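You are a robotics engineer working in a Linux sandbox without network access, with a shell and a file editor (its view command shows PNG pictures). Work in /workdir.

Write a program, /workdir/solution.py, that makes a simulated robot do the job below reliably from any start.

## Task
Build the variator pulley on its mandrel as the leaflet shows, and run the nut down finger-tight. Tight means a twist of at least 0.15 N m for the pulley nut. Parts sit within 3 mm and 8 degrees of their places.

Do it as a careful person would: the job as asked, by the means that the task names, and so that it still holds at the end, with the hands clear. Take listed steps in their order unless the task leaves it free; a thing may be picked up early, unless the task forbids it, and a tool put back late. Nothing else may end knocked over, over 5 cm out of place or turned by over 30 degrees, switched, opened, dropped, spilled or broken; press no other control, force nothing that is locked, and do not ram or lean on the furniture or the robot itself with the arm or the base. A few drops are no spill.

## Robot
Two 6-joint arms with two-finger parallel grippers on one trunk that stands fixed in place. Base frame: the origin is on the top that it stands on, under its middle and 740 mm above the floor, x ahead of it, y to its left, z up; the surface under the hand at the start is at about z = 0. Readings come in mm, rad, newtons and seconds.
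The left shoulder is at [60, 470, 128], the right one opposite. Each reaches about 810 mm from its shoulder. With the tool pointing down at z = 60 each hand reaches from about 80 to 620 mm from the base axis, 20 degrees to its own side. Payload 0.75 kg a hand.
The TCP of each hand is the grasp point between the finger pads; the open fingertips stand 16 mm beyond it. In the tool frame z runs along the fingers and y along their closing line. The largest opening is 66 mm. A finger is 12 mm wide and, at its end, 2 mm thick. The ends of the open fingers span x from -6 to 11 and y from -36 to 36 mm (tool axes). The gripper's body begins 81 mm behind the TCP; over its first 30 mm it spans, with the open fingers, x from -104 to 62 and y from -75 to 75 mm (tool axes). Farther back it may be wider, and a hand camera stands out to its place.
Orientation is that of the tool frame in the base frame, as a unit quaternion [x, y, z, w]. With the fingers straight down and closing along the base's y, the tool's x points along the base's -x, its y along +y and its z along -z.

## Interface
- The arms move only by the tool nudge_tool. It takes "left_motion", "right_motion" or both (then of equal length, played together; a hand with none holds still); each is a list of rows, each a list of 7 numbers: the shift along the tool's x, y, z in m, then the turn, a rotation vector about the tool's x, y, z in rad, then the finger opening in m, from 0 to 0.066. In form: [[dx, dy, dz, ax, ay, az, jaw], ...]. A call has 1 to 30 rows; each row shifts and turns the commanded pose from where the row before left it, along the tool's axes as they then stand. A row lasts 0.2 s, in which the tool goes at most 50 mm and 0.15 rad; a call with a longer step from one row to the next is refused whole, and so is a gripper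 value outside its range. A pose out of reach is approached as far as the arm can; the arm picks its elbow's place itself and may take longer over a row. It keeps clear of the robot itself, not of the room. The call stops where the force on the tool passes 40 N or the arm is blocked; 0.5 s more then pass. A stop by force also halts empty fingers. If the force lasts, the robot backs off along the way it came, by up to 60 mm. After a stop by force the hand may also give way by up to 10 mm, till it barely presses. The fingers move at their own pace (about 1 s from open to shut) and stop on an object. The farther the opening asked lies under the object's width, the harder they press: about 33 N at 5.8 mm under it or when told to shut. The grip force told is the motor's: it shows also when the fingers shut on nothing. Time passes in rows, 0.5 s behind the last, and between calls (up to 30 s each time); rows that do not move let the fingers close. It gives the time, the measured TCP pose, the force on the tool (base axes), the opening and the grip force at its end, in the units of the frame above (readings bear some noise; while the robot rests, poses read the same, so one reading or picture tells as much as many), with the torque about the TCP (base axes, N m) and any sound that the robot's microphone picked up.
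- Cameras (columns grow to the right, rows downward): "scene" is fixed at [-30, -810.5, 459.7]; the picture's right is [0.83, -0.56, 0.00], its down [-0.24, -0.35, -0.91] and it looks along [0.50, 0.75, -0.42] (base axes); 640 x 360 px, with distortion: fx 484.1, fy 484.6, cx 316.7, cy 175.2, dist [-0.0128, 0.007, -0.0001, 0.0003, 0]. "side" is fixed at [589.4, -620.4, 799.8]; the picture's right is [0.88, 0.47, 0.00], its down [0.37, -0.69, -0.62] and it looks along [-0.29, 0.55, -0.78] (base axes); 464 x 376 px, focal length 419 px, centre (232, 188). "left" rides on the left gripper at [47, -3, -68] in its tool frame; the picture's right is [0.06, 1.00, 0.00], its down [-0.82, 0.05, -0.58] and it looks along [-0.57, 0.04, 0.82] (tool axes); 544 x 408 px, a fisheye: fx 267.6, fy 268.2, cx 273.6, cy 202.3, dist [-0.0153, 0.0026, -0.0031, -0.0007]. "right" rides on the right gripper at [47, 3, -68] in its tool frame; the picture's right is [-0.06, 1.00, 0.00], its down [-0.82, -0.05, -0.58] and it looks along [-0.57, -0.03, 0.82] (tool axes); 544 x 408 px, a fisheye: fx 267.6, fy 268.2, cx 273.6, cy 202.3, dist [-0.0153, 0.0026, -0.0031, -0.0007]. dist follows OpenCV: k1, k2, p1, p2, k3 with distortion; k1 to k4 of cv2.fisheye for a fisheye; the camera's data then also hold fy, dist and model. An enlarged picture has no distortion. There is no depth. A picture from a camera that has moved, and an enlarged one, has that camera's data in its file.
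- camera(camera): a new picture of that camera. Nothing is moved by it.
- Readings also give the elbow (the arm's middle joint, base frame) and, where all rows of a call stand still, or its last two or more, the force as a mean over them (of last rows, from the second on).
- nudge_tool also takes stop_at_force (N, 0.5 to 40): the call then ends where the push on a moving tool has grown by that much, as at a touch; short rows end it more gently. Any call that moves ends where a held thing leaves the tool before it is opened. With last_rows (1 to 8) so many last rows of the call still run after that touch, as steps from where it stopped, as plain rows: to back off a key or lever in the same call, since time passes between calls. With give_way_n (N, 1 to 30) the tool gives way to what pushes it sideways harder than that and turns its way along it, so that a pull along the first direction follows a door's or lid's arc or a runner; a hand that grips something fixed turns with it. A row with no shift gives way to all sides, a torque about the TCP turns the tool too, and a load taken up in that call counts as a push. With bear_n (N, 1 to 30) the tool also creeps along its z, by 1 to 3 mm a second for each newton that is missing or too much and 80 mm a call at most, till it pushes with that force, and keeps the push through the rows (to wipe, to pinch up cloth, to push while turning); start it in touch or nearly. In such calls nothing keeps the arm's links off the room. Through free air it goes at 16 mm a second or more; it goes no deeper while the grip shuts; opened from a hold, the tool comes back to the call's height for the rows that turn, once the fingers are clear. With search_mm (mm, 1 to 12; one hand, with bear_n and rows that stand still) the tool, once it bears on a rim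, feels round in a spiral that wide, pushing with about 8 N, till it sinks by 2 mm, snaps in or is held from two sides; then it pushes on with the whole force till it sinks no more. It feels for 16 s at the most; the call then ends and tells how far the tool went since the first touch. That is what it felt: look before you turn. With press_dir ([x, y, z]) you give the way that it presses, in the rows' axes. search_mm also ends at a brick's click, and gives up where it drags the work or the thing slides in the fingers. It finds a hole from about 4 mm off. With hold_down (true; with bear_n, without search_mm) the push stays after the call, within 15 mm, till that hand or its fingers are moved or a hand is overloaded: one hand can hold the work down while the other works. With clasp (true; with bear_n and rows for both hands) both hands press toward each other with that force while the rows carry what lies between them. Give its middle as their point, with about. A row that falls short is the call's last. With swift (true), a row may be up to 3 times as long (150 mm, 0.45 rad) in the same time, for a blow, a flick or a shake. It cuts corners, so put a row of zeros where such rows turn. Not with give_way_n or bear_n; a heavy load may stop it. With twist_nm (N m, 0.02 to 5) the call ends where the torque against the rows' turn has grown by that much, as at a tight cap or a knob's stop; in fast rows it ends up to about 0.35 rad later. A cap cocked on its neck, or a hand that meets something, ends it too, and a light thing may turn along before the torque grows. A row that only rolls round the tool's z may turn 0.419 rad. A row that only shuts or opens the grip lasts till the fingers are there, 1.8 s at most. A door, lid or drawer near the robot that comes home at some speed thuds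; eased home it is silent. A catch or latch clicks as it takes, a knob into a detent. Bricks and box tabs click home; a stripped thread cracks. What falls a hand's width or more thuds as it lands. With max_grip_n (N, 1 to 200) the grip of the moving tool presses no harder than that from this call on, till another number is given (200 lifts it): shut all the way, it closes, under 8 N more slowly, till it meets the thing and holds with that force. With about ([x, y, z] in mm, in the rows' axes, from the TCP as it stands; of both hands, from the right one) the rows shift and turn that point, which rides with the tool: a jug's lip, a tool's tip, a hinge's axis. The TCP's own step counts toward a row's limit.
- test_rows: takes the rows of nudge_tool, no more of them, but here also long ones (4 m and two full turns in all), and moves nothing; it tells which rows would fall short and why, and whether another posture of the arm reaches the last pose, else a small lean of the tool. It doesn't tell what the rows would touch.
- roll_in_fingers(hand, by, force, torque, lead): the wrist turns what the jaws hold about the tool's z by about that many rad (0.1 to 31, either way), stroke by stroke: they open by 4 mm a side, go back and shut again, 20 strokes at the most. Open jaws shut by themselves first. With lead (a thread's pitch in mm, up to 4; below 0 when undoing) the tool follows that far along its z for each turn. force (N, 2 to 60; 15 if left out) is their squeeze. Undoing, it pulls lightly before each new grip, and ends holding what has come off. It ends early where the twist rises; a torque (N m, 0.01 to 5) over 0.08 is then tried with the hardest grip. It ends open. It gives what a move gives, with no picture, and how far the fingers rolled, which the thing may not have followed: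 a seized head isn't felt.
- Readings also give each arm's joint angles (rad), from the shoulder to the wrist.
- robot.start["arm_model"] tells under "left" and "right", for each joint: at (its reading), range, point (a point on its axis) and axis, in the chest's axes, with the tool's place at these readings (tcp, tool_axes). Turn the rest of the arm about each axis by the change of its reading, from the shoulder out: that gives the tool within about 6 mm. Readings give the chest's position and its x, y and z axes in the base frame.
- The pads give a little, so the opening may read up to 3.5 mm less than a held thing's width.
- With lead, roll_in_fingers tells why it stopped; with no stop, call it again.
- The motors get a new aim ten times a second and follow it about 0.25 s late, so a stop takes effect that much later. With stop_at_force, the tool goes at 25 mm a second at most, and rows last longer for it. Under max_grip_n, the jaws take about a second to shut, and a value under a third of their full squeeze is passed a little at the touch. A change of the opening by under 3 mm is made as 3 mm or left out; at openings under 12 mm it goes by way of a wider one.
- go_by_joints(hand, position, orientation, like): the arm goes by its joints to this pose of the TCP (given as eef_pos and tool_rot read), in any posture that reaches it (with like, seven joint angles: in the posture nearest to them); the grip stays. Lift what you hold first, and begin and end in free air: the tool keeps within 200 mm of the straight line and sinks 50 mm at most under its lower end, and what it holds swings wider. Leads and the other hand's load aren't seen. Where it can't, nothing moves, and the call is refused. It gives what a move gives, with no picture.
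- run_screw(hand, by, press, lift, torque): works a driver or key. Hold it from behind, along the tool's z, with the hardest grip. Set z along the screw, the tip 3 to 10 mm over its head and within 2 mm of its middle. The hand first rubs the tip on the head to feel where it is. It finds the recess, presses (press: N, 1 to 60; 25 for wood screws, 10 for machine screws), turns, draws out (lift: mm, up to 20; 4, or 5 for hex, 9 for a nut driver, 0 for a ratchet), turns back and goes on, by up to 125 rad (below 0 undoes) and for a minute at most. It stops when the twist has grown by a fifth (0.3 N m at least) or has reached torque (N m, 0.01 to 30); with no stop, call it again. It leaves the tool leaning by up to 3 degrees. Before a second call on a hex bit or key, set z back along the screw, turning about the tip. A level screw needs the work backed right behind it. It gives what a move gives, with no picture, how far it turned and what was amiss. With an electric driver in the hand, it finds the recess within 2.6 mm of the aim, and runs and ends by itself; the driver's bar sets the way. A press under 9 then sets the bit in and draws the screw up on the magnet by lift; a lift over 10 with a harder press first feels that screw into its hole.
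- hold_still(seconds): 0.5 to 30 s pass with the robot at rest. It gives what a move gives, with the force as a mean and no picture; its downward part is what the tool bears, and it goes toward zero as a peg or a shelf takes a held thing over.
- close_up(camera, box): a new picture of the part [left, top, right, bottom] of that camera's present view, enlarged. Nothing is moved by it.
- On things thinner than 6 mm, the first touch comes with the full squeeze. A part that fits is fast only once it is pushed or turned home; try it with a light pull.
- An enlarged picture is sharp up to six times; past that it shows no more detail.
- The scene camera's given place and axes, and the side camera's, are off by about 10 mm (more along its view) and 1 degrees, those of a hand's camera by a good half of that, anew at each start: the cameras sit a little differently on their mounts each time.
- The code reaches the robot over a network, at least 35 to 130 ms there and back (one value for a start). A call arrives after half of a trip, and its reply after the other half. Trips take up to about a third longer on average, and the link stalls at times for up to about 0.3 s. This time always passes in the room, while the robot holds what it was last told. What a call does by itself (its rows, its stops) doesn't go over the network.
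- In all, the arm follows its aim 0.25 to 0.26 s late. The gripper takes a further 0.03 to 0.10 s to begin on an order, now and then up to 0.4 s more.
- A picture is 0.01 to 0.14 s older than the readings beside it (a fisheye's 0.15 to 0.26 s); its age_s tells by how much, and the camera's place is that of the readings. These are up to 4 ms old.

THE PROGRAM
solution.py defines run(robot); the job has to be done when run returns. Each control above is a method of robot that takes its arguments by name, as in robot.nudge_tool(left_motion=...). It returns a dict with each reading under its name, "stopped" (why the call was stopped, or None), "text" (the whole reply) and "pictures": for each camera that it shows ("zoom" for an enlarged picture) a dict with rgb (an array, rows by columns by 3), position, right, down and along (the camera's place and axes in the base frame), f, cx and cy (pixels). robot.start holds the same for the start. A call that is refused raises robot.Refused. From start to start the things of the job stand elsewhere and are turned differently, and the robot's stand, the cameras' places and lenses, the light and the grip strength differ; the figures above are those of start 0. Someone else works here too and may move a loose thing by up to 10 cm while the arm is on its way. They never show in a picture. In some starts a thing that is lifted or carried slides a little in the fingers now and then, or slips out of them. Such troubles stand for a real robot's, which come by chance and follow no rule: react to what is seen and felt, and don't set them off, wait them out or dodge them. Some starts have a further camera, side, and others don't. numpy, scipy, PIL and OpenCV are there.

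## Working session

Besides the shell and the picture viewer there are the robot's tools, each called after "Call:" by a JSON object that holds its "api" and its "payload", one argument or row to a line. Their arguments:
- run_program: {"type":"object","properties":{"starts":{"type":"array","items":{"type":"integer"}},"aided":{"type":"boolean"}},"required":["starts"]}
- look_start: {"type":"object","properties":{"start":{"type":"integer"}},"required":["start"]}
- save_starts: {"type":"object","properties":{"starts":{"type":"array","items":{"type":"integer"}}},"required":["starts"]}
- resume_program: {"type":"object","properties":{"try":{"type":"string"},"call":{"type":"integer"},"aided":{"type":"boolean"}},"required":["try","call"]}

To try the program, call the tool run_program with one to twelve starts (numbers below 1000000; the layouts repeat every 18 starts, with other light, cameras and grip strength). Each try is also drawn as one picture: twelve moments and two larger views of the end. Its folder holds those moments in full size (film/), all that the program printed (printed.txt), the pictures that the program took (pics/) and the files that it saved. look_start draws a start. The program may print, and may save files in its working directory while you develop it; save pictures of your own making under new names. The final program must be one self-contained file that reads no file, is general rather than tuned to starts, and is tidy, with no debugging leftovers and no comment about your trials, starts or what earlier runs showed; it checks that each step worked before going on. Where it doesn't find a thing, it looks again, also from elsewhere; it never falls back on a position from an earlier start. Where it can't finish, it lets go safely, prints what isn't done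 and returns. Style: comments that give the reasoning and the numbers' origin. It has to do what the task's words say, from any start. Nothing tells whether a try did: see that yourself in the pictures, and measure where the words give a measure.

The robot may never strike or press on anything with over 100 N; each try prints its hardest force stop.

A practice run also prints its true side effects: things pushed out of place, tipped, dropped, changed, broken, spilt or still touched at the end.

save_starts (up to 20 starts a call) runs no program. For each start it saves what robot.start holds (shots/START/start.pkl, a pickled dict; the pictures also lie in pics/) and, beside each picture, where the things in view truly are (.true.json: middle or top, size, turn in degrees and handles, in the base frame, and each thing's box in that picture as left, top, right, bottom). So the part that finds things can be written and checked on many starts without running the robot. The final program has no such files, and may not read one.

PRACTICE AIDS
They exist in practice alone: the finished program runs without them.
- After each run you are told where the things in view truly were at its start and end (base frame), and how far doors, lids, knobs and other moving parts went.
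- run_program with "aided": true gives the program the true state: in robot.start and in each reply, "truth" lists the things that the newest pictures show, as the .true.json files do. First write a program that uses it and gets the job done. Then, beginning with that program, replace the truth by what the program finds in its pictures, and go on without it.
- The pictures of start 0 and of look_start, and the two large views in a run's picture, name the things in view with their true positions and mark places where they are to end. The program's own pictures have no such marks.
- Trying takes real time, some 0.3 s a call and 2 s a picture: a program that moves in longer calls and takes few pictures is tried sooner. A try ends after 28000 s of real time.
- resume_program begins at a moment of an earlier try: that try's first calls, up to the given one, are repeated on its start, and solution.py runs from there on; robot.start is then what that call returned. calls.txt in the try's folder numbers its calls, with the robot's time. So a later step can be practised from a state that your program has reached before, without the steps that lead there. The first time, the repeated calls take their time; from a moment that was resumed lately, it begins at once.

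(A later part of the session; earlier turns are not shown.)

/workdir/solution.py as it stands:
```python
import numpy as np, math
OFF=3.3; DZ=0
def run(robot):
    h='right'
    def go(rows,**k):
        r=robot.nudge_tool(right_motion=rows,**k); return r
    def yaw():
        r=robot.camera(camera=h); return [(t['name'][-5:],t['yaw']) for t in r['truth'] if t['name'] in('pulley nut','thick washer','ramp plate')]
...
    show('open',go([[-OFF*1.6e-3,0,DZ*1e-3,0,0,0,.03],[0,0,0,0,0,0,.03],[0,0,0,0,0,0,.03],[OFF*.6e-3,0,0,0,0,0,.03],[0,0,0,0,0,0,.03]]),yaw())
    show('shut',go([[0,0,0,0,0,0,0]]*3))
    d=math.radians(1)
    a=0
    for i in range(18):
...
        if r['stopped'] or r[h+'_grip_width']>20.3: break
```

```bash
cd /workdir && cat src/j_lookout.py src/k_stack.py src/l_plan.py
```

```text
# --------------------------------------------------------------------------
# Finding the things, and finding them again.
# --------------------------------------------------------------------------

# Where the hands chart the table from (x, and how far they lean back): high enough to clear the leaflet.
STATIONS = ((340, -18), (320, 0), (190, 0), (110, 22))
LARGE, SMALL = (FACE, PLATE), (BUSH, GUIDE, WASHER, NUT)


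class Lookout:
    def __init__(self, hands, room):
        self.hands, self.room = hands, room

    def chart_table(self, y=220):
        charts = []
        for hand in self.hands:
            for x, lean in STATIONS:
                with contextlib.suppress(Setback):
                    hand.travel(pose((x, np.sign(hand.chain.shoulder[1]) * y, 290), spin(Y, lean * DEG) @ DOWN))
                    charts.append(Chart(hand))
        return charts

    def survey(self):
        """Calibrate the hands, and learn where the mandrel, the leaflet, the trays and the parts are."""
        for hand in self.hands:
            hand.park()
            hand.find_fingers()
        for y in (220, 150, 290):
            charts = self.chart_table(y)
            if charts and self.find_fixtures(charts):
                return self.sweep(charts)
        raise Setback('the mandrel was not found')

    def find_fixtures(self, charts):
        room, rough = self.room, []
        for hand in self.hands:     # until they are calibrated, the two hands' charts don't agree
            own = [chart for chart in charts if chart.hand is hand] or charts
            leaflet = self.find_leaflet(own)
            blue = mosaic(own, triangles_of([leaflet] if leaflet else [])) == BLUE
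            rough.append((*find_pattern(blue, base_pattern, np.arange(-90, 90, 5) * DEG), leaflet, hand))
        score, place, room.leaflet, first = max(rough, key=lambda r: r[0])
        say('rough', [(round(float(r[0]), 2), r[1][:2, 3]) for r in rough])  # DBG
        if score < 0.15:
            return False
        room.mandrel = Part(MANDREL, place)
        room.ground = ground_heights(mosaic(charts, triangles_of(room.things())), room.mandrel)
        calibration = Calibration(self.hands, room.mandrel)
        if not (calibration.run(first) and calibration.run(first.other)):
            return False
        for chart in charts:
            chart.lay_flat()
        room.leaflet = self.find_leaflet(charts)
        room.ground = ground_heights(mosaic(charts, triangles_of(room.things())), room.mandrel)
        return True

    @staticmethod
    def find_leaflet(charts):
        score, place = find_pattern(mosaic(charts) == WHITE, foot_pattern, np.arange(-42, 43, 3) * DEG)
        if score < 0.4:
            return None
        fit = fit_edges([Sight(chart.view, LEAFLET.shape) for chart in charts], place, [15, 15, 1, 0.3, 0.3, 3],
                        reaches=(16, 10, 6, 4))
        return Part(LEAFLET, upright(fit.pose[:3, 3] * (1, 1, 0), heading(fit.pose[:, 0])))

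    def missing(self):
        return [kind for kind in KINDS if sum(part.kind is kind for part in self.room.parts) < kind.count]

    def sweep(self, charts):
        """Look closely at what the charts show and the known things don't explain, till no part is missing."""
        room, dismissed = self.room, []
        while self.missing():
            known = np.concatenate([room.stand, triangles_of(room.things())])
            blobs = [blob for chart in charts for blob in chart.blobs(known)
                     if self.kinds_of(blob) and room.ground_at(blob.place) < 100
                     and all(norm(blob.place - other.place) > 0.4 * min(blob.size, other.size) + 4 for other in dismissed)]
            if not blobs:
                return
            # Large parts first, since their hubs look like small ones.
            blob = min(blobs, key=lambda blob: blob.doubt - 2 * (blob.size > 80) - 0.3 * (blob.colour != GREY))
            if not self.examine(blob.place, blob.size, self.kinds_of(blob)):
                dismissed.append(blob)

    def kinds_of(self, blob):
        kinds = {RED: (ROLLER,), BRASS: (WASHER,)}.get(blob.colour, LARGE * (blob.size > 56) + SMALL * (blob.size < 80))
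        return [kind for kind in kinds if kind in self.missing()]

    def visit(self, point, distance, slant, unlike=(), without=None):
        """Take the hand that does it best to where it sees a point at about that slant, from a new side."""
        options = []
        for hand in self.hands:
            tools, cost, sights = hand.viewpoints(point, distance, without)
            cost = cost + ((np.arccos(-sights[:, 2]) / DEG - slant) / 10) ** 2 + 2 * hand.parked
            cost += sum(4 * np.exp(6 * (sights @ earlier - 1)) for earlier in unlike)
            cost += 0.2 * np.nan_to_num(np.abs(hand.chain.inverse(tools) - hand.q)).max(axis=1)
            options += [(cost[i], hand, tools[i]) for i in np.argsort(cost)[:2] if cost[i] < np.inf]
        for _, hand, tool in sorted(options, key=lambda option: option[0]):
            with contextlib.suppress(Setback):
                hand.travel(tool)
                return hand
        raise Setback('the place cannot be seen')

    def examine(self, place, size, kinds):
        """Find out which part lies at a place, and how. A close call is looked at again from another side."""
        room, sides, best = self.room, [], None
        place = place * (1, 1, 0) + Z * room.ground_at(place)
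        for _ in range(3):
            try:
                hand = self.visit(place + Z * 10, 170 if size < 60 else 210, 30, sides)
            except Setback:
                break
            view = hand.look(place + Z * 10, max(size / 2, *(kind.radius for kind in kinds)) + 20)
            sides.append(unit(place - view.eye))
            found = self.identify(view, place, kinds)
            say('examine', place, size, [(kind.name, round(fit.match, 2), round(fit.support)) for fit, kind in found[:3]])  # DBG
            if not found or found[0][0].match < 0.5:
                break
            fit, kind = found[0]
            rivals = [f.support for f, k in found if k is not kind or kind.mismatch(f.pose, fit.pose)[1] > 25]
            lead = fit.support - max(rivals, default=0)
            if fit.match > 0.6 and fit.support > 65 and (not best or lead > best[0]):
                best = lead, Part(kind, fit.pose)
                if lead > 15:
                    break
        if best:
            room.add(best[1])
        return bool(best)

    def identify(self, view, place, kinds):
        """Fits of these kinds in all ways that they can lie near a place, the best first."""
        near = [thing for thing in self.room.things() if norm(thing.middle - place) < thing.kind.radius + 90]
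        hiding, found = triangles_of(near), []
        for kind in kinds:
            for up in kind.rests:
                guesses = kind.resting(up, place, 10 * DEG)
                tilt = 8 if kind is WASHER else 2       # the washer may lie on a pocket's rim
                reach = 20 + 0.3 * kind.radius
                found += [(fit, kind) for fit in best_fits(view, kind, guesses, [reach, reach, 4, tilt, tilt, 10], reach,
                                                           hiding, keep=3 if len(guesses) > 20 else 2)
                          if all(norm(apply(fit.pose, kind.middle) - thing.middle) > 8 for thing in near)]
        return sorted(found, key=lambda f: -f[0].support)

    def search(self, kind, near=None):
        """Look for a missing part: first round the place where it was last, then all over the table."""
        if near is not None:
            sides = []
            for _ in range(2):
                if kind in self.missing():
                    with contextlib.suppress(Setback):
                        hand = self.visit(near * (1, 1, 0), 300, 5, sides)
                        sides.append(unit(near - hand.camera[:3, 3]))
                        hand.set_fingers(FULL_OPENING)
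                        self.sweep([Chart(hand)])
        for y in (220, 140, 320):
            if kind in self.missing() and not self.room.loose(kind):
                for hand in self.hands:
                    hand.set_fingers(FULL_OPENING)
                self.sweep(self.chart_table(y))


# --------------------------------------------------------------------------
# The pulley on its mandrel.
# --------------------------------------------------------------------------

# A place in the stack's frame, and how far above it a part that comes down first meets something.
Seat = collections.namedtuple('Seat', 'kind pose entry')
PLATE_Z = SEAT_Z + BUSH_HEIGHT
WASHER_Z = PLATE_Z + PLATE_HEIGHT
TIGHT_Z = WASHER_Z + WASHER_HEIGHT      # the nut's foot when it is run down
THREAD_Z = 98.2                         # and when it rests on the start of the thread
SEATS = ([Seat(BUSH, pose(Z * SEAT_Z), TIP_Z - SEAT_Z), Seat(FACE, pose(Z * SEAT_Z), BUSH_HEIGHT)]
         # A roller lies across its channel, at the inner end of the slope.
         + [Seat(ROLLER, turned(Z * a * DEG) @ pose((26.8, 0, SEAT_Z + 23.4), spin(X, 90 * DEG)), 9) for a in range(30, 360, 60)]
         + [Seat(PLATE, pose(Z * PLATE_Z), TIP_Z - PLATE_Z)]
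         + [Seat(GUIDE, turned(Z * a * DEG) @ pose((37.2, 0, SEAT_Z + 25.5)), 12.5) for a in range(0, 360, 120)]
         + [Seat(WASHER, pose(Z * WASHER_Z), TIP_Z - WASHER_Z), Seat(NUT, pose(Z * THREAD_Z), TIP_Z - THREAD_Z)])
BARREL = np.array([polar(9, a * DEG, z) for a in range(0, 360, 10) for z in (-5, -2.5, 0, 2.5, 5)])    # a roller's red


class Stack:
    """Its frame stands at the mandrel's foot, with x toward a rib of the sliding face."""

    def __init__(self, room):
        self.room = room
        # As the leaflet draws it, and ahead by the 3 degrees that tightening the nut drags the pulley round.
        self.frame = room.mandrel.pose @ turned(Z * -87 * DEG)

    @property
    def middle(self):
        return apply(self.frame, Z * 70)

    def empty_seats(self, kind=None):
        return [seat for seat in SEATS if kind in (None, seat.kind) and all(part.seat is not seat for part in self.room.parts)]

    def model(self, without=None):
        """Rollers, guides and the nut have play, so they only hide things; their edges would mislead."""
        shape = Shape().add(POST, np.eye(4))
        for part in self.room.built():
            if part is not without:
                shape.add(part.kind.shape, part.in_frame, edges=part.kind not in (ROLLER, GUIDE, NUT))
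        return Kind('stack', 1, shape, [Z], 3)

    def put(self, part, seat, in_frame):
        part.seat, part.in_frame, part.pose = seat, in_frame, self.frame @ in_frame

    def look(self, hand):
        return hand.look(self.middle, 62)

    def locate(self, view, height, hiding=NOTHING, without=None):
        """Set the frame by a picture, so that it is right at that height for the hand that took it."""
        turns = (0, -5, 5, -10, 10, -20, 20) if set(self.room.built(FACE)) - {without} else (0,)
        point, model = apply(self.frame, Z * height), self.model(without)
        fit = best_fits(view, model, [self.frame @ turned(Z * a * DEG) for a in turns],
                        [10, 10, 5, 0.4, 0.4, 6], 12, hiding, keep=2, frame=pose(point))[0]
        say('  stack', round(fit.match, 2), round(fit.support), apply(fit.pose, Z * height) - point, difference(fit.pose, self.frame)[3:] / DEG)  # DBG
        keep('stack', view, [(model.shape, fit.pose)])  # DBG
        if fit.match < 0.5:
            raise Setback('the mandrel does not look as it should')
        self.frame = upright(apply(fit.pose, Z * height) - Z * height, heading(fit.pose[:, 0]))
        self.room.mandrel.pose[:3, 3] = self.frame[:3, 3]
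        for part in self.room.built():
            part.pose = self.frame @ part.in_frame

    def inspect(self, view, part, spread, steps=(np.eye(4),)):
        """Fit a part against the rest, from where it should be or from such steps off it. The pose is told in the frame."""
        dump('inspect', view, self, part)  # DBG
        self.locate(view, part.middle[2])
        hiding = apply(self.frame, self.model(without=part).shape.triangles)
        scale = view.scale(part.middle)
        fit = max((fit_edges([Sight(view, part.kind.shape, hiding)], part.pose @ step, spread, pose(part.middle),
                             reaches=(2.5 * scale, 1.7 * scale, scale, 3, 2)) for step in steps), key=lambda fit: fit.match)
        keep('seated', view, [(part.kind.shape, fit.pose), (self.model(without=part).shape, self.frame)])  # DBG
        if part.kind is ROLLER:     # an empty channel has much the same edges
            barrel = apply(part.pose, BARREL)
            facing = np.sum(unit(view.eye - barrel) * (unit(BARREL * (1, 1, 0)) @ part.pose[:3, :3].T), axis=1) > 0.4
            seen = barrel[facing & view.sees(barrel, hiding)]
            red, green, _ = lookup(view.tone, view.pixels(seen)[None])[0].T if len(seen) > 10 else np.ones((3, 1))
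            say('   red', len(seen), np.percentile(red / green, [10, 50]))  # DBG
            fit = fit._replace(match=fit.match * (np.mean(red > 1.2 * green) > 0.85))
        return fit._replace(pose=inv(self.frame) @ part.kind.equivalent(fit.pose, part.pose))

    def confirms(self, view, part):
        """Whether a picture shows a part in its seat.

        One picture tells little about depth. The post or a rib holds a part sideways, so
        what is off is taken to be its height; only a roller could be off sideways instead.
        """
        fit = self.inspect(view, part, [1.5, 1.5, 0.2, 3, 3, 4] if part.kind is ROLLER else [0.4, 0.4, 3, 3, 3, 4])
        shift, turn = part.kind.mismatch(fit.pose, part.in_frame)
        say('  SEATED', part.kind.name, round(fit.match, 2), round(fit.support), round(shift, 1), round(turn, 1), difference(fit.pose, part.in_frame) / [1, 1, 1, DEG, DEG, DEG])  # DBG
        return fit.match > 0.6 and shift < 2.6 and turn < 7


# --------------------------------------------------------------------------
# Choosing hand and grip. Where no grip does for both picking up and building
# in, the part is set down on the way, to change hands or to be turned.
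# --------------------------------------------------------------------------

SPARE, SNUG = 8, 4  # mm by which the fingers open wider than the part: as a rule, and where room is short
STOP_COST = 4.0     # setting a part down is worth as much as leaning the hand by 60 degrees once
SEAT_WEIGHT = 3     # building in is finer work than picking up


class Plan:
    def __init__(self, hands, room, part, seat, entry):
        self.hands, self.room, self.part, self.kind, self.seat, self.entry = hands, room, part, part.kind, seat, entry
        self.heights = room.heights(part)

    def efforts(self, hand, places, grips, widths, rise=0):
        """Cost of holding the part at each place, in each of its like poses, with each grip."""
        tools = places[:, None, None] @ self.kind.symmetries[:, None] @ grips
        cost = np.full(tools.shape[:3], np.inf)
        sane = (tools[..., 2, 2] < -0.45) & (abs(tools[..., 2, 1]) < 0.25)    # from above, closing about level
        cost[sane] = np.maximum(hand.chain.strain(tools[sane]), hand.chain.strain(raised(tools[sane], rise + 6)))
        for width in set(widths):
            free = np.isfinite(cost) & (widths == width)
            if free.any():
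                tight = self.heights.hand_overlap(tools[free], width + SNUG, TIGHT)
                roomy = self.heights.hand_overlap(tools[free], width + SPARE, ROOMY)
                cost[free] += np.where(tight <= self.kind.slack, 0.3 * tight.clip(0) + 0.06 * roomy.clip(0, 10), np.inf)
        for failed in hand.failures:
            cost += 3.0 * ((np.linalg.norm(tools[..., :3, 3] - failed[:3, 3], axis=-1) < 20)
                           & (np.sum(tools[..., :3, :3] * failed[:3, :3], axis=(-1, -2)) > 1 + 2 * math.cos(25 * DEG)))
        return cost

    def for_all_grips(self, places, rise=0):
        return np.array([self.efforts(hand, places, self.kind.grips, self.kind.widths, rise) for hand in self.hands])

    def direct(self):
        """Cost of building the part in, by hand and grip."""
        cost = SEAT_WEIGHT * self.for_all_grips(self.seat[None], self.entry).min(axis=(1, 2))
        cost[:, self.kind.final:] = np.inf
        return cost

    def free_spots(self):
        """Places on the bare table, closest together where both hands reach."""
        clear = cv2.distanceTransform(np.uint8(self.heights.maps[0] < 1), cv2.DIST_L2, 5)
        grid = np.array(list(itertools.product(range(130, 480, 10), range(-340, 341, 10), [0])))
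        room = clear[tuple((grid[:, :2] - CORNER).T)] - self.kind.radius
        reach = np.max([np.linalg.norm(grid - hand.chain.shoulder, axis=1) for hand in self.hands], axis=0)
        spots = []
        for i in np.argsort(reach - 2 * np.minimum(room, 40)):
            if room[i] > 8 and all(norm(grid[i] - spot) > 45 + 0.4 * abs(spot[1]) for spot in spots):
                spots.append(grid[i])
        return spots

    def stops(self):
        """Poses on the table, what it costs from each of them on, and what it costs on from each hand and grip."""
        kind = self.kind
        places = np.concatenate([np.zeros((0, 4, 4))] + [kind.resting(up, spot, 30 * DEG) for spot in self.free_spots()
                                                         for up in kind.rests[:kind.steady]])
        there, onward = self.for_all_grips(places).min(axis=2), self.direct
        for _ in range(4):
            values = STOP_COST + (there + onward[:, None]).min(axis=(0, 2))
            onward = np.minimum(onward, (there + values[:, None]).min(axis=1, initial=np.inf))
        return places, values, onward

    def first_grip(self, indirect):
        """The cost of the whole way, the hand, the part's pose to go by, and the number of the grip."""
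        cost = self.for_all_grips(self.part.pose[None])[:, 0] + (self.stops[2] if indirect else self.direct)[:, None]
        cost += np.array([0.3 * hand.parked for hand in self.hands])[:, None, None]
        hand, same, grip = np.unravel_index(cost.argmin(), cost.shape)
        return cost.min(), self.hands[hand], self.part.pose @ self.kind.symmetries[same], grip

    def destination(self, hand):
        """Where to take the part as it is really held, and whether that is its seat."""
        held = inv(hand.hold)[None], self.kind.widths[[hand.grip]]
        cost = SEAT_WEIGHT * self.efforts(hand, self.seat[None], *held, self.entry)[0, :, 0]
        if hand.grip >= self.kind.final:
            cost += np.inf
        if cost.min() > STOP_COST:
            places, values, _ = self.stops
            by_stop = self.efforts(hand, places, *held)[..., 0] + values[:, None]
            if by_stop.min(initial=np.inf) < cost.min():
                stop, same = np.unravel_index(by_stop.argmin(), by_stop.shape)
                return places[stop] @ self.kind.symmetries[same], False
        if cost.min() == np.inf:
            raise Setback(f'the {self.kind.name} cannot be taken anywhere as it is held')
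        return self.seat @ self.kind.symmetries[cost.argmin()], True
```

```bash
cd /workdir && cat src/m_nut.py src/n_job.py x1.py dev.py p1.py mock.py v1.py
```

```text
# --------------------------------------------------------------------------
# Running the nut down, in strokes of the hand's last joint.
# --------------------------------------------------------------------------

PITCH = 1.25            # of the M12 fine thread
STROKE = 240 * DEG      # four flats; it fits the joint's range wherever the flats stand
TWIST = 0.3             # N m; twice what is asked, since the arm reads torque roughly
LOOSE_GRIP = 30         # mm; the fingers pass the nut's corners by 4 mm a side


class NutRunner:
    def __init__(self, hands, lookout, stack):
        self.lookout, self.stack, self.nut = lookout, stack, stack.room.built(NUT)[0]
        self.hand = min(hands, key=lambda hand: norm(self.nut.middle - hand.chain.shoulder))

    @property
    def gap(self):
        """Between the nut and the washer."""
        return self.stack.members[self.nut][2, 3] - TIGHT_Z

    def measure(self, hand):
        """See how high the nut stands and where its flats are."""
        steps = [upright(Z * z, a * DEG) for z in (0, -2, 2) for a in (0, -20, 20)]
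        fit = self.stack.inspect(self.stack.look(hand), self.nut, [0.4, 0.4, 3, 1, 1, 15], steps)
        say('  NUT', round(fit.match, 2), round(self.gap, 2), fit.pose[:3, 3] - Z * TIGHT_Z, difference(fit.pose, self.stack.members[self.nut])[3:] / DEG)  # DBG
        if fit.match < 0.5:
            raise Setback('the nut cannot be made out')
        self.stack.add(self.nut, upright(Z * fit.pose[2, 3], heading(fit.pose[:, 0])))

    def on_flats(self, roll):
        """The tool's pose on the pair of flats for which the last joint is nearest to that angle."""
        return min(self.nut.pose @ NUT.symmetries @ NUT.grips[0],
                   key=lambda tool: abs(self.hand.chain.reaching(tool)[ROLL] - roll))

    def stroke(self, step):
        """Grip, turn by so much a row, and let go. Tells how far it went before the twist rose, or None."""
        hand, tool = self.hand, self.on_flats(-STROKE / 2)
        hand.drive(hand.across(hand.q, hand.chain.reaching(raised(tool, 1)))[1:], rest=1)
        hand.move(tool)
        say('  at', (hand.tool - tool)[:3, 3], hand.reply['t'])  # DBG
        hand.set_fingers(0)
        if not hand.holds(20.5):
            raise Setback('the fingers missed the nut')
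        # The hand follows the thread, and 3 mm of push, some 5 N, make it catch.
        push, before = 3 * (self.gap > THREAD_Z - TIGHT_Z - 1.5), hand.q[ROLL]
        path = [hand.chain.reaching(tool @ upright(Z * (push + PITCH * a / (2 * math.pi)), a))
                for a in np.linspace(0, STROKE, math.ceil(STROKE / step) + 1)]
        free = hand.follow(path, learn=False, twist_nm=TWIST)
        angle = hand.q[ROLL] - before
        say('  stroke', round(angle / DEG), hand.reply['stopped'], (hand.tool - tool)[:3, 3], hand.read('grip_width'), hand.read('finger_force'), hand.read('contact_force'), hand.read('wrist_torque'))  # DBG
        hand.set_fingers(LOOSE_GRIP)
        if not free:
            hand.resynchronise()
        drop = min(PITCH * angle / (2 * math.pi), max(self.gap, 0))
        self.stack.add(self.nut, self.stack.members[self.nut] @ upright(-Z * drop, -angle))
        return None if free else angle

    def run(self):
        hand = self.hand
        hand.opening = LOOSE_GRIP
        hand.travel(raised(self.on_flats(-STROKE / 2), 30))
        self.measure(hand)
        hand.creep(raised(self.on_flats(-STROKE / 2), 10), 0.7)
        for _ in range(16):
            angle = self.stroke(0.13 if self.gap > 1.8 else 0.04)
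            self.measure(hand)
            if angle is not None and angle < 25 * DEG:
                break
        hand.move(raised(hand.tool, 30))
        self.measure(hand)
        self.measure(self.lookout.visit(self.nut.middle, 170, 55))


# --------------------------------------------------------------------------
# The job.
# --------------------------------------------------------------------------

ATTEMPTS = 12       # at one seat; setting a part down on the way counts as one


class Job:
    def __init__(self, robot):
        self.robot, self.hands = robot, [Hand(robot, 'left'), Hand(robot, 'right')]
        self.room = Room([hand.chain for hand in self.hands])
        for hand, other in zip(self.hands, self.hands[::-1]):
            hand.room, hand.other = self.room, other
        self.lookout, self.stack = Lookout(self.hands, self.room), None
        self.last_seen = None       # where a part went missing
        self.to_do = list(SEATS)

    def run(self):
        self.lookout.survey()
        self.stack = Stack(self.room)
        say('survey', self.hands[0].reply['t'], [(p.kind.name, p.middle) for p in self.room.parts], self.room.mandrel.pose[:3, 3], [h.chain.offsets / DEG for h in self.hands])  # DBG
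        while self.to_do:
            self.fill(self.to_do[0])
            self.to_do.pop(0)
        NutRunner(self.hands, self.lookout, self.stack).run()

    def fill(self, seat):
        for _ in range(ATTEMPTS):
            try:
                hand = next((hand for hand in self.hands if hand.load), None) or self.pick(seat)
                if self.deliver(hand, seat):
                    return
            except Setback as setback:
                print(f'{seat.kind.name}: {setback}')
                say('SETBACK', setback)  # DBG
                self.recover()
        raise Setback(f'the {seat.kind.name} could not be built in')

    def recover(self):
        """Take note of a part that has left the fingers, and lift the hands clear."""
        for hand in self.hands:
            if hand.load and not hand.holds(hand.load.kind.widths[hand.grip]):
                self.lose(hand.load, hand.tool[:3, 3])
                hand.load = None
                hand.set_fingers(25)
            if not hand.parked:
                with contextlib.suppress(Setback):
                    hand.move(raised(hand.tool, np.clip(170 - hand.tool[2, 3], 10, 50)))

    def lose(self, part, place):
        self.room.parts.remove(part)
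        self.last_seen = place

    def plan(self, part, seat):
        return Plan(self.hands, self.room, part, self.stack.frame @ seat.pose, seat.entry)

    def choose(self, seat):
        """The part to fetch for a seat, and how: straight if one can be, else by way of the table."""
        if seat.kind in self.lookout.missing():
            self.lookout.search(seat.kind, self.last_seen)
            self.last_seen = None
        plans = [self.plan(part, seat) for part in self.room.loose(seat.kind)]
        for indirect, limit in ((False, STOP_COST), (True, np.inf)):
            if indirect:
                for plan in plans[1:]:
                    plan.stops = plans[0].stops     # they differ only in the little room that each part takes
            cost, plan, *how = min(((how[0], plan, *how[1:]) for plan in plans for how in [plan.first_grip(indirect)]),
                                   key=lambda way: way[0], default=(np.inf, None))
            if cost < limit:
                say('choose', seat.kind.name, round(cost, 1), how[0].side, how[2], plan.part.middle, self.hands[0].reply['t'], self.hands[1].reply['t'])  # DBG
                return plan, *how
        raise Setback('none is within reach' if plans else 'none was found')

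    def pick(self, seat):
        plan, hand, placement, grip = self.choose(seat)
        part, kind, width = plan.part, plan.kind, plan.kind.widths[grip]
        tool = placement @ kind.grips[grip]
        roomy = plan.heights.hand_overlap(tool[None], width + SPARE, TIGHT)[0] <= kind.slack
        hand.opening = width + (SPARE if roomy else SNUG)
        hand.failures.append(tool)      # until it has worked
        hand.travel(raised(tool, 25 + kind.radius))
        view = hand.look(part.middle, kind.radius + 14)
        near = [thing for thing in self.room.things(part) if norm(thing.middle - part.middle) < thing.kind.radius + 70]
        fit = best_fits(view, kind, [turned(Z * a * DEG, part.middle) @ placement for a in (0, -8, 8)],
                        [12, 12, 3, 2, 2, 8], 12, triangles_of(near), keep=2)[0]
        part.pose = kind.equivalent(fit.pose, placement)
        shift, turn = kind.mismatch(part.pose, placement)
        say('  hover', round(fit.match, 2), round(fit.support), difference(part.pose, placement) / [1, 1, 1, DEG, DEG, DEG])  # DBG
        keep('hover', view, [(kind.shape, fit.pose)])  # DBG
        if fit.match < 0.6 or shift > 8 or turn > 12:
            hand.failures.pop()
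            self.lose(part, apply(placement, kind.middle))
            raise Setback('it is not as it was')
        tool = part.pose @ kind.grips[grip]
        hand.creep(raised(tool, 4), 1.0)
        if hand.sink(tool, 0) > (1.8 if kind is WASHER else 3):      # about half of what the fingers would get hold of
            raise Setback('the fingers met something')
        opening = hand.opening
        hand.set_fingers(0)
        say('  grip', hand.read('grip_width'), hand.read('finger_force'), (hand.tool - tool)[:3, 3])  # DBG
        if not hand.holds(width):
            hand.set_fingers(opening)
            raise Setback('the fingers missed it')
        hand.load, hand.hold, hand.grip = part, inv(hand.tool) @ part.pose, grip
        hand.hold[1, 3] = inv(kind.grips[grip])[1, 3]       # the fingers centre it between them
        tool = hand.tool
        hand.move(raised(tool, 11))
        say('  lift', round(hand.height_over(tool), 1), hand.read('contact_force'))  # DBG
        if hand.height_over(tool) < 3.5:
            hand.move(tool)
            self.let_go(hand, part.pose, 20)
            raise Setback('the fingers caught what it lies on')
        hand.failures.pop()
        hand.move(raised(tool, 30))
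        hand.inspect_load()
        return hand

    def deliver(self, hand, seat):
        """Take the held part on; tells whether it is built in now."""
        goal, final = self.plan(hand.load, seat).destination(hand)
        say('deliver', hand.side, final, goal[:3, 3], 'lean %.0f' % (angle_between((goal @ inv(hand.hold))[:3, 2], -Z) / DEG))  # DBG
        hand.failures.append(goal @ inv(hand.hold))
        if final:
            self.build_in(hand, seat, inv(self.stack.frame) @ goal)
        else:
            self.set_down(hand, goal)
        hand.failures.pop()
        return final

    def let_go(self, hand, placement, rise):
        part, hand.load = hand.load, None
        part.pose = placement
        hand.set_fingers(part.kind.widths[hand.grip] + SNUG + 1)
        hand.move(raised(hand.tool, rise))

    def set_down(self, hand, goal):
        hand.travel(raised(goal @ inv(hand.hold), 25))
        hand.inspect_load()
        tool = goal @ inv(hand.hold)
        hand.creep(raised(tool, 3), 1.5)
        if hand.sink(tool, 4.5) > 4:
            raise Setback('something is in the way')
        self.let_go(hand, goal, 25)

    def look_past_load(self, hand, hover, height):
        """Find the stack from as near a pose as the held part allows."""
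        tip = apply(self.stack.frame, hexagon(9, TIP_Z))
        back, aside = unit(np.cross(Z, hover[:3, 1])), unit(hover[:3, 1] * (1, 1, 0))
        shifts = [back * b + aside * a for b in (0, -12, 12, -24, 24) for a in (0, -40, 40, -70, 70, -100, 100)]
        tools = pose(np.array(shifts)) @ hover
        free = hand.chain.allows(np.array([hand.chain.reaching(tool) for tool in tools]), 2)
        heights = self.room.heights(hand.load)
        free &= heights.hand_overlap(tools, hand.read('grip_width'), 2 * ROOMY) <= 0
        free &= heights.overlap(tools, apply(hand.hold, hand.load.kind.corners), 2 * ROOMY) <= 0
        cost = [norm(shift) - 150 * hand.would_see(hand.chain.forward(hand.chain.reaching(tool)), tip) + 300 * (not ok)
                for shift, tool, ok in zip(shifts, tools, free)]
        hand.travel(tools[np.argmin(cost)])
        self.stack.locate(self.stack.look(hand), height, apply(hand.tool @ hand.hold, hand.load.kind.shape.triangles))

    def build_in(self, hand, seat, placement):
        """Lower the held part into its seat, where it is to lie like that in the stack's frame."""
        part, stack = hand.load, self.stack
        foot = apply(placement, part.kind.corners)[:, 2].min()
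        clear = TIP_Z + 16 - foot

        def seated():
            return stack.frame @ placement @ inv(hand.hold)

        self.look_past_load(hand, raised(seated(), clear), foot + seat.entry)
        hand.move(raised(seated(), clear))
        if not hand.inspect_load():
            raise Setback('it cannot be made out in the fingers')
        tool = seated()
        hand.creep(raised(tool, seat.entry + 2), 0.5)
        left = hand.sink(tool, 3)
        for radius in (1.2, 2.0, 2.0):
            if left > 2.2:
                hand.wiggle(tool, radius)
                left = hand.sink(tool, 3)
        if left > 2.2:
            hand.move(raised(tool, clear))
            raise Setback(f'it stuck {left:.0f} mm above its seat')
        self.let_go(hand, stack.frame @ placement, max(TIP_Z + 30 - hand.tool[2, 3], 30))
        stack.add(part, placement)
        fit = stack.inspect(stack.look(hand), part, [1.5, 1.5, 1.5, 4, 4, 4])
        say('  SEATED', part.kind.name, round(fit.match, 2), round(fit.support), difference(fit.pose, placement) / [1, 1, 1, DEG, DEG, DEG])  # DBG


def run(robot):
    job = Job(robot)
    try:
        job.run()
    except Setback as setback:
        print('Not done:', setback)
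        say('NOT DONE', setback)  # DBG
    for hand in job.hands:
        hand.park()


import pickle,time,sys
np.set_printoptions(precision=2,suppress=True,linewidth=200)
OUT=open('out.txt','w'); KEPT=[0]
def say(*a): print(*a,file=OUT,flush=True)
def keep(name,view,items):
    im=cv2.resize(view.rgb,None,fx=1.5,fy=1.5,interpolation=cv2.INTER_CUBIC); raw=im.copy()
    for k,(shape,T) in enumerate(items):
        hid=np.concatenate([NOTHING]+[apply(t,s.triangles) for s,t in items if s is not shape])
        for u in (view.pixels(view.edge_samples(shape,T,hid)[0])+.5)*1.5-.5: cv2.circle(im,(int(round(u[0])),int(round(u[1]))),1,[(0,255,255),(255,0,255)][k%2],-1)
    KEPT[0]+=1; cv2.imwrite('k%03d_%s.jpg'%(KEPT[0],name),im[...,::-1]); print('    [k%03d]'%KEPT[0],file=OUT)
DUMPED=[0]
def dump(name,view,stack,part):
    DUMPED[0]+=1
    pickle.dump(dict(jpg=cv2.imencode('.png',view.rgb)[1],lens=view.lens.__dict__,camera=view.camera,blockers=view.blockers,frame=stack.frame,
        members=[(p.kind.name,T,p is part) for p,T in stack.members.items()]),open('d%03d_%s.pkl'%(DUMPED[0],name),'wb'))
import glob,json,pickle,os
for _f in sorted(glob.glob('/workdir/src/[a-y]_*.py')): exec(compile(open(_f).read(),_f,'exec'))
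from PIL import Image
np.set_printoptions(precision=2,suppress=True,linewidth=200)
def pic(f):
    d=json.load(open(f[:-4]+'.json')); d['rgb']=np.array(Image.open(f).convert('RGB')); return d
def draw(view,items,scale=1,color=(0,255,255),im=None):
    if im is None: im=cv2.resize(view.rgb,None,fx=scale,fy=scale,interpolation=cv2.INTER_CUBIC)
    for shape,T in items:
        hid=np.concatenate([np.zeros((0,3,3))]+[apply(t,s.triangles) for s,t in items if s is not shape])
        p,t=view.edge_samples(shape,T,hid)
        for u in (view.pixels(p)+.5)*scale-.5:
            cv2.circle(im,(int(round(u[0])),int(round(u[1]))),0 if scale<2 else 1,color,-1)
    return im
def tile(ims,cols,out):
    h=max(i.shape[0] for i in ims);w=max(i.shape[1] for i in ims);rows=-(-len(ims)//cols)
    M=np.zeros((rows*h,cols*w,3),np.uint8)
    for k,i in enumerate(ims): M[k//cols*h:k//cols*h+i.shape[0],k%cols*w:k%cols*w+i.shape[1]]=i
    Image.fromarray(M).save(out)
def shapefit(make,par,free,views,poses,reaches,group=None,verbose=True):
    """fit shape parameters + one object pose per group of views"""
    par=dict(par); poses=[p.copy() for p in poses]; group=group or list(range(len(views)))
    for reach in reaches:
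        sh=make(**par); shs=[]
        for k in free:
            shs.append(make(**{**par,k:par[k]+1e-4}))
        n=len(free)+6*len(poses); H=np.eye(n)*1e-3; g=np.zeros(n); rows=[]
        for v,gi in zip(views,group):
            T=poses[gi]; eye=apply(inv(T),v.eye)
            P,Tn=sh.samples(eye); seen=v.sees(apply(T,P),apply(T,sh.triangles))
            P,Tn=P[seen],Tn[seen]; W=apply(T,P)
            px,nr=v.edge_normals(W,Tn@T[:3,:3].T)
            off,st=v.find_edges(px,nr,reach)
            J=np.zeros((len(P),n))
            for j,s2 in enumerate(shs):
                P2=s2.samples(eye)[0]
                if len(P2)!=len(seen): P2=2*sh.samples(eye)[0]-make(**{**par,free[j]:par[free[j]]-1e-4}).samples(eye)[0]
                J[:,j]=np.sum((v.pixels(apply(T,P2[seen]))-px)*nr,1)/1e-4
            for j in range(6):
                d=np.zeros(6);d[j]=1e-4
                J[:,len(free)+6*gi+j]=np.sum((v.pixels(apply(displaced(T,d),P))-px)*nr,1)/1e-4
            rows.append((J,off,st))
        J,off,st=[np.vstack(a) for a in zip(*rows)]
        x=np.zeros(n); damp=np.r_[np.full(len(free),.05),np.tile([.01,.01,.01,100,100,100],len(poses))]
        for sp in [reach/2,reach/2,reach/3,reach/3,reach/4,reach/4]:
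            sp=max(sp,.7)
            w=edge_weights(off-(J@x)[:,None],st,sp); ws=w.sum(1)
            x=np.linalg.solve(J.T@(J*ws[:,None])/sp**2+np.diag(damp),J.T@(w*off).sum(1)/sp**2)
        for j,k in enumerate(free): par[k]+=x[j]
        poses=[displaced(T,x[len(free)+6*i:][:6]) for i,T in enumerate(poses)]
    C=np.linalg.inv(J.T@(J*ws[:,None])/sp**2+np.diag(damp))
    if verbose: print('match',ws.mean().round(2),'rms',np.sqrt((w*(off-(J@x)[:,None])**2).sum()/w.sum()).round(2),{k:(round(float(par[k]),2),round(float(C[j,j]**.5),2)) for j,k in enumerate(free)})
    return par,poses
def pnp(view,pts,px,T):
    from scipy.optimize import least_squares
    r=least_squares(lambda x:np.r_[(view.pixels(apply(displaced(T,x),pts))-px).ravel(),x[3:]*10],np.zeros(6)); return displaced(T,r.x)
COL=[(220,0,0),(0,140,0),(0,0,230),(200,140,0),(160,0,160),(0,160,160),(0,0,0)]
def plot(series,title='',size=(400,300),lines=False,xl=None,yl=None):
    W,H=size; im=np.full((H,W,3),255,np.uint8); A=np.vstack([np.c_[x,y] for x,y in series])
    lo,hi=A.min(0),A.max(0)
    if xl: lo[0],hi[0]=xl
    if yl: lo[1],hi[1]=yl
    sp=np.maximum(hi-lo,1e-9); lo=lo-.05*sp; sp=sp*1.1
    f=lambda x,y:(int((x-lo[0])/sp[0]*W),int(H-(y-lo[1])/sp[1]*H))
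    for k in (0,1):
        st=10**np.floor(np.log10(sp[k]/4)); st*= 1 if sp[k]/st<12 else 2 if sp[k]/st<24 else 5
        for v in np.arange(np.ceil(lo[k]/st),(lo[k]+sp[k])/st)*st:
            c=(150,)*3 if abs(v)<1e-9 else (225,)*3
            if k==0: u=f(v,0)[0]; cv2.line(im,(u,0),(u,H),c); cv2.putText(im,'%g'%v,(u+2,H-3),0,.35,(0,0,0))
            else: u=f(0,v)[1]; cv2.line(im,(0,u),(W,u),c); cv2.putText(im,'%g'%v,(2,u-2),0,.35,(0,0,0))
    for i,(x,y) in enumerate(series):
        P=[f(a,b) for a,b in zip(x,y)]
        for p in P: cv2.circle(im,p,2,COL[i%7],-1)
        if lines: cv2.polylines(im,[np.int32(P)],False,COL[i%7])
    cv2.putText(im,title,(40,14),0,.5,(0,0,0)); return im
def say(*a): print(*a)
def keep(*a): pass
def dump(*a): pass
from dev import *
import time,sys
NAME={'steel bush':BUSH,'sliding pulley face':FACE,'ramp plate':PLATE,'roller weight':ROLLER,'slide guide':GUIDE,'thick washer':WASHER,'pulley nut':NUT}
class H: pass
def truth(s):
    T={}
    for f in glob.glob(f'shots/{s}/pics/*.true.json'):
        d=json.load(open(f))
        if isinstance(d,dict): d=d.get('things',d)
        for t in d: T[(t['name'],tuple(t['centre']))]=t
    return list(T.values())
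def world(s):
    st=pickle.load(open(f'shots/{s}/start.pkl','rb')); hands=[]
    for side in('left','right'):
        h=H(); h.side=side; h.chain=Chain(st,side); h.failures=[]; h.parked=False; hands.append(h)
    room=Room([h.chain for h in hands]); T=truth(s)
    R=np.array([t['centre'] for t in T if t['name']=='roller weight']); c=np.array([np.median(R[:,0]),R[:,1].mean(),0])
    room.mandrel=Part(MANDREL,upright(c+(88,200,0)))
    def rect(x0,x1,y0,y1,z): room.ground[int(x0-CORNER[0]):int(x1-CORNER[0]),int(y0-CORNER[1]):int(y1-CORNER[1])]=z
    rect(c[0]-45,c[0]+45,c[1]-78,c[1]+78,8); rect(c[0]-30,c[0]+30,c[1]-63,c[1]+63,12); rect(c[0]+85,c[0]+130,c[1]-115,c[1]+90,11); rect(c[0]+23,c[0]+153,c[1]+125,c[1]+275,9.6); rect(620,840,-690,690,600)
    for t in T:
        p=np.array(t['centre'],float); g=p*(1,1,0)+Z*t['foot_top_z'][0]
        if t['name']=='leaflet': room.leaflet=Part(LEAFLET,upright(p*(1,1,0),(t['yaw']+90)*DEG)@pose(-X*96)); continue
        k=NAME[t['name']]
        if k is ROLLER: P=pose(p,spin(Z,AX)@spin(Y,-90*DEG))
        elif t['tilt'] in(90,180): 
            P=k.resting(-Z if t['tilt']==180 else X,g,7)[0]; P=turned(Z*t['yaw']*DEG,p)@P
        else: P=upright(g,t['yaw']*DEG)
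        room.parts.append(Part(k,P))
    return hands,room
AX=0
if __name__=='__main__':
  for s in map(int,sys.argv[1:]):
    hands,room=world(s); stack=Stack(room); out=[]; t0=time.time(); tm=0
    for seat in SEATS:
        o=seat.kind.name.split()[-1]+':'
        for n in range(5):
            t1=time.time()
            plans=[Plan(hands,room,p,stack.frame@seat.pose,seat.entry) for p in room.loose(seat.kind)]
            G=[p.first_grip(False) for p in plans]
            if min(g[0] for g in G)>STOP_COST: plans=plans[:1] if n==0 else [p for p in plans if p.part is last]; G=[p.first_grip(True) for p in plans]
            i=np.argmin([g[0] for g in G]); plan=plans[i]; cost,h,P,g=G[i]; last=plan.part
            if cost==np.inf: o+=' INF'; room.parts.remove(last); break
            k=seat.kind; h.hold=inv(k.grips[g]); h.grip=g; lean=lambda P:'%.0f'%(angle_between((P@k.grips[g])[:3,2],-Z)/DEG)
            D,fin=plan.destination(h); o+=f' {h.side[0]}{cost:.0f}[{lean(P)}>{lean(D)}]'; tm=max(tm,time.time()-t1)
            if fin: stack.add(last,seat.pose); break
            last.pose=D; o+='(%.0f,%.0f)'%tuple(D[:2,3])
        out.append(o)
    print(s,'%.0fs/%.0f'%(time.time()-t0,tm),'  '.join(out),flush=True)
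"""kinematic stand-in: checks code paths and planning only"""
import dev,p1,sys,time
from dev import *
class Refused(Exception): pass
class Robot:
    Refused=Refused
    def __init__(s,n):
        s.start=pickle.load(open(f'shots/{n}/start.pkl','rb')); s.r={k:v for k,v in s.start.items()}; s.ch={h:Chain(s.start,h) for h in('left','right')}
        s.cmd={}; s.calls=0; s.pics=0; s.grip={'left':66,'right':66}; s.r['stopped']=None; s.job=None
    def out(s,h,T):
        c=s.ch[h]; q=c.inverse(T); assert np.isfinite(q).all() and c.allows(q,0),(h,q,T)
        if not hasattr(s,'q'): s.q={}
        old=s.q.get(h,q); d=q-old-BAND_MIDDLE; new=old+np.sign(d)*np.maximum(abs(d)-BAND_HALF,0) if h in s.q else q; s.q[h]=new
        T=c.forward(new); s.r=dict(s.r); s.r[h+'_eef_pos']=T[:3,3].tolist(); s.r[h+'_tool_rot']=Rotation.from_matrix(T[:3,:3]).as_quat().tolist()
        a=np.zeros(7); a[MOVING]=new*c.signs; s.r[h+'_joint angles']=a.tolist(); return s.r
    def go_by_joints(s,hand,position,orientation):
        s.cmd[hand]=pose(position,Rotation.from_quat(orientation).as_matrix()); return s.out(hand,s.cmd[hand])
    def nudge_tool(s,**k):
        s.calls+=1; h='left' if 'left_motion' in k else 'right'
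        for r in k[h+'_motion']:
            r=np.array(r); assert norm(r[:3])<=.05 and norm(r[3:6])<=.15 and 0<=r[6]<=.066,r
            s.cmd[h]=s.cmd[h]@pose(r[:3]*1000,rot(r[3:6])); s.out(h,s.cmd[h]); s.r['t']+=.2
        s.r[h+'_grip_width']=r[6]*1000 if r[6]>0 else s.width; s.r['t']+=.5
        return s.r

    def close_up(s,camera,box):
        s.pics+=1; return {'pictures':{'zoom':dict(s.start['pictures'][camera])}}
    def camera(s,camera): return {'pictures':{camera:s.start['pictures'][camera]}}
real=dev.best_fits
def fake(view,kind,guesses,*a,**k):
    if REAL: real(view,kind,guesses,*a,**k)
    return [Fit(guesses[0],.8,100)]
dev.best_fits=fake; dev.fit_edges0=dev.fit_edges
REAL='-r' in sys.argv
if not REAL: dev.fit_edges=lambda sights,start,*a,**k:Fit(start,.8,100)
if '-v' not in sys.argv: dev.say=lambda *a: print(*a) if a[0] in('SETBACK','NOT DONE') else None
for n in [int(a) for a in sys.argv[1:] if a[0]!='-']:
    R=Robot(n); t0=time.time()
    def survey(self):
        _,room=p1.world(n); self.room.__dict__.update(room.__dict__)
        for h in self.hands: h.park()
    Lookout.survey=survey
    ch=Job.choose
    def choose(self,seat,ch=ch):
        r=ch(self,seat); R.width=seat.kind.widths[r[3]]-2; return r
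    Job.choose=choose
    dev.run(R); Job.choose=ch; print(n,'calls',R.calls,'pics',R.pics,'t',round(R.r['t']),'cpu',round(time.time()-t0),flush=True)
import sys,dev
from dev import *
KN={k.name:k for k in KINDS}
def load(f):
    d=pickle.load(open(f,'rb')); rgb=cv2.imdecode(d['jpg'],1)
    v=View(dict(rgb=rgb,f=1,cx=1,cy=1),d['camera']); v.lens.__dict__.update(d['lens']); v.blockers=d['blockers']
    room=Room([]); room.mandrel=Part(MANDREL,d['frame'].copy()); st=Stack(room); st.frame=d['frame']; me=None
    for i,(n,T,it) in enumerate(d['members']):
        p=Part(KN[n],T); room.parts.append(p); st.put(p,SEATS[i],T)
        if it: me=p
    return v,st,me
if __name__=='__main__':
  for run in sys.argv[1:]:
    for f in sorted(glob.glob(f'runs/{run}/d*_inspect.pkl'))[:14]:
        out=[]; dev.say=lambda *a: out.append(' '.join(map(str,a[1:5+(a[0]=='  SEATED')]))) if a[0]!='  stack' else None
        v,st,me=load(f)
        if me.kind is NUT: st.put(me,me.seat,upright(Z*THREAD_Z,heading(me.in_frame[:,0])))
        ok=st.confirms(v,me); s='%-5s '%ok+' '.join(out); out.clear()
        e=st.empty_seats()
        if e:
            p=Part(e[0].kind,e[0].pose); st.room.parts.append(p); st.put(p,e[0],e[0].pose)
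            try: ok=st.confirms(v,p)
            except Setback as x: ok='SB'
            s='%-62s | NEG %-5s '%(s,ok)+' '.join(out)
        print(s,flush=True)
```

```bash
cd /workdir && ls runs | tail -12 && for d in runs/019* runs/020*; do echo $d; grep -v "creep\|sink\|\[k" $d/out.txt | head -40; done; cat runs/020*/calls.txt | tail -5
```

```text
016_start0
016_start4
017_start0
017_start4
018_start1
018_start2
018_start3
018_start4
018_start5
018_start6
019_start4
020_start4
runs/019_start4
runs/020_start4
595 1004.1 s nudge_tool
596 1004.2 s camera
597 1006.2 s nudge_tool
598 1008.1 s nudge_tool
599 1008.2 s cameragrep: runs/019_start4/out.txt: No such file or directory
grep: runs/020_start4/out.txt: No such file or directory
```

```bash
cd /workdir && sed -n '/^def run(robot)/,$p' solution.py | tail -75; tail -30 runs/018_start2/printed.txt; ls runs/018_start2 | head -20
```

```text
def run(robot):
    h='right'
    def go(rows,**k):
        r=robot.nudge_tool(right_motion=rows,**k); return r
    def yaw():
        r=robot.camera(camera=h); return [(t['name'][-5:],t['yaw']) for t in r['truth'] if t['name'] in('pulley nut','thick washer','ramp plate')]
    def show(tag,r,y=''): print(tag,'q6 %.1f'%math.degrees(r[h+'_joint angles'][6]),r[h+'_eef_pos'],'w',r[h+'_grip_width'],'Tz',r[h+'_wrist_torque'][2],(r['stopped'] or '')[:60],y)
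    show('open',go([[-OFF*1.6e-3,0,DZ*1e-3,0,0,0,.03],[0,0,0,0,0,0,.03],[0,0,0,0,0,0,.03],[OFF*.6e-3,0,0,0,0,0,.03],[0,0,0,0,0,0,.03]]),yaw())
    show('shut',go([[0,0,0,0,0,0,0]]*3))
    d=math.radians(1)
    a=0
    for i in range(18):
        a+=4; r=go([[0,0,0,0,0,1*d,0]]*4+[[0,0,0,0,0,0,0]]*3,about=[OFF,0,0]); show('+%.0f'%a,r,yaw() if i%2 else '')
        if r['stopped'] or r[h+'_grip_width']>20.3: break

slide guide: it is not as it was
calls.txt
d001_inspect.pkl
d002_inspect.pkl
d003_inspect.pkl
d004_inspect.pkl
d005_inspect.pkl
d006_inspect.pkl
d007_inspect.pkl
d008_inspect.pkl
d009_inspect.pkl
d010_inspect.pkl
d011_inspect.pkl
d012_inspect.pkl
d013_inspect.pkl
d014_inspect.pkl
d015_inspect.pkl
d016_inspect.pkl
d017_inspect.pkl
d018_inspect.pkl
d019_inspect.pkl
```

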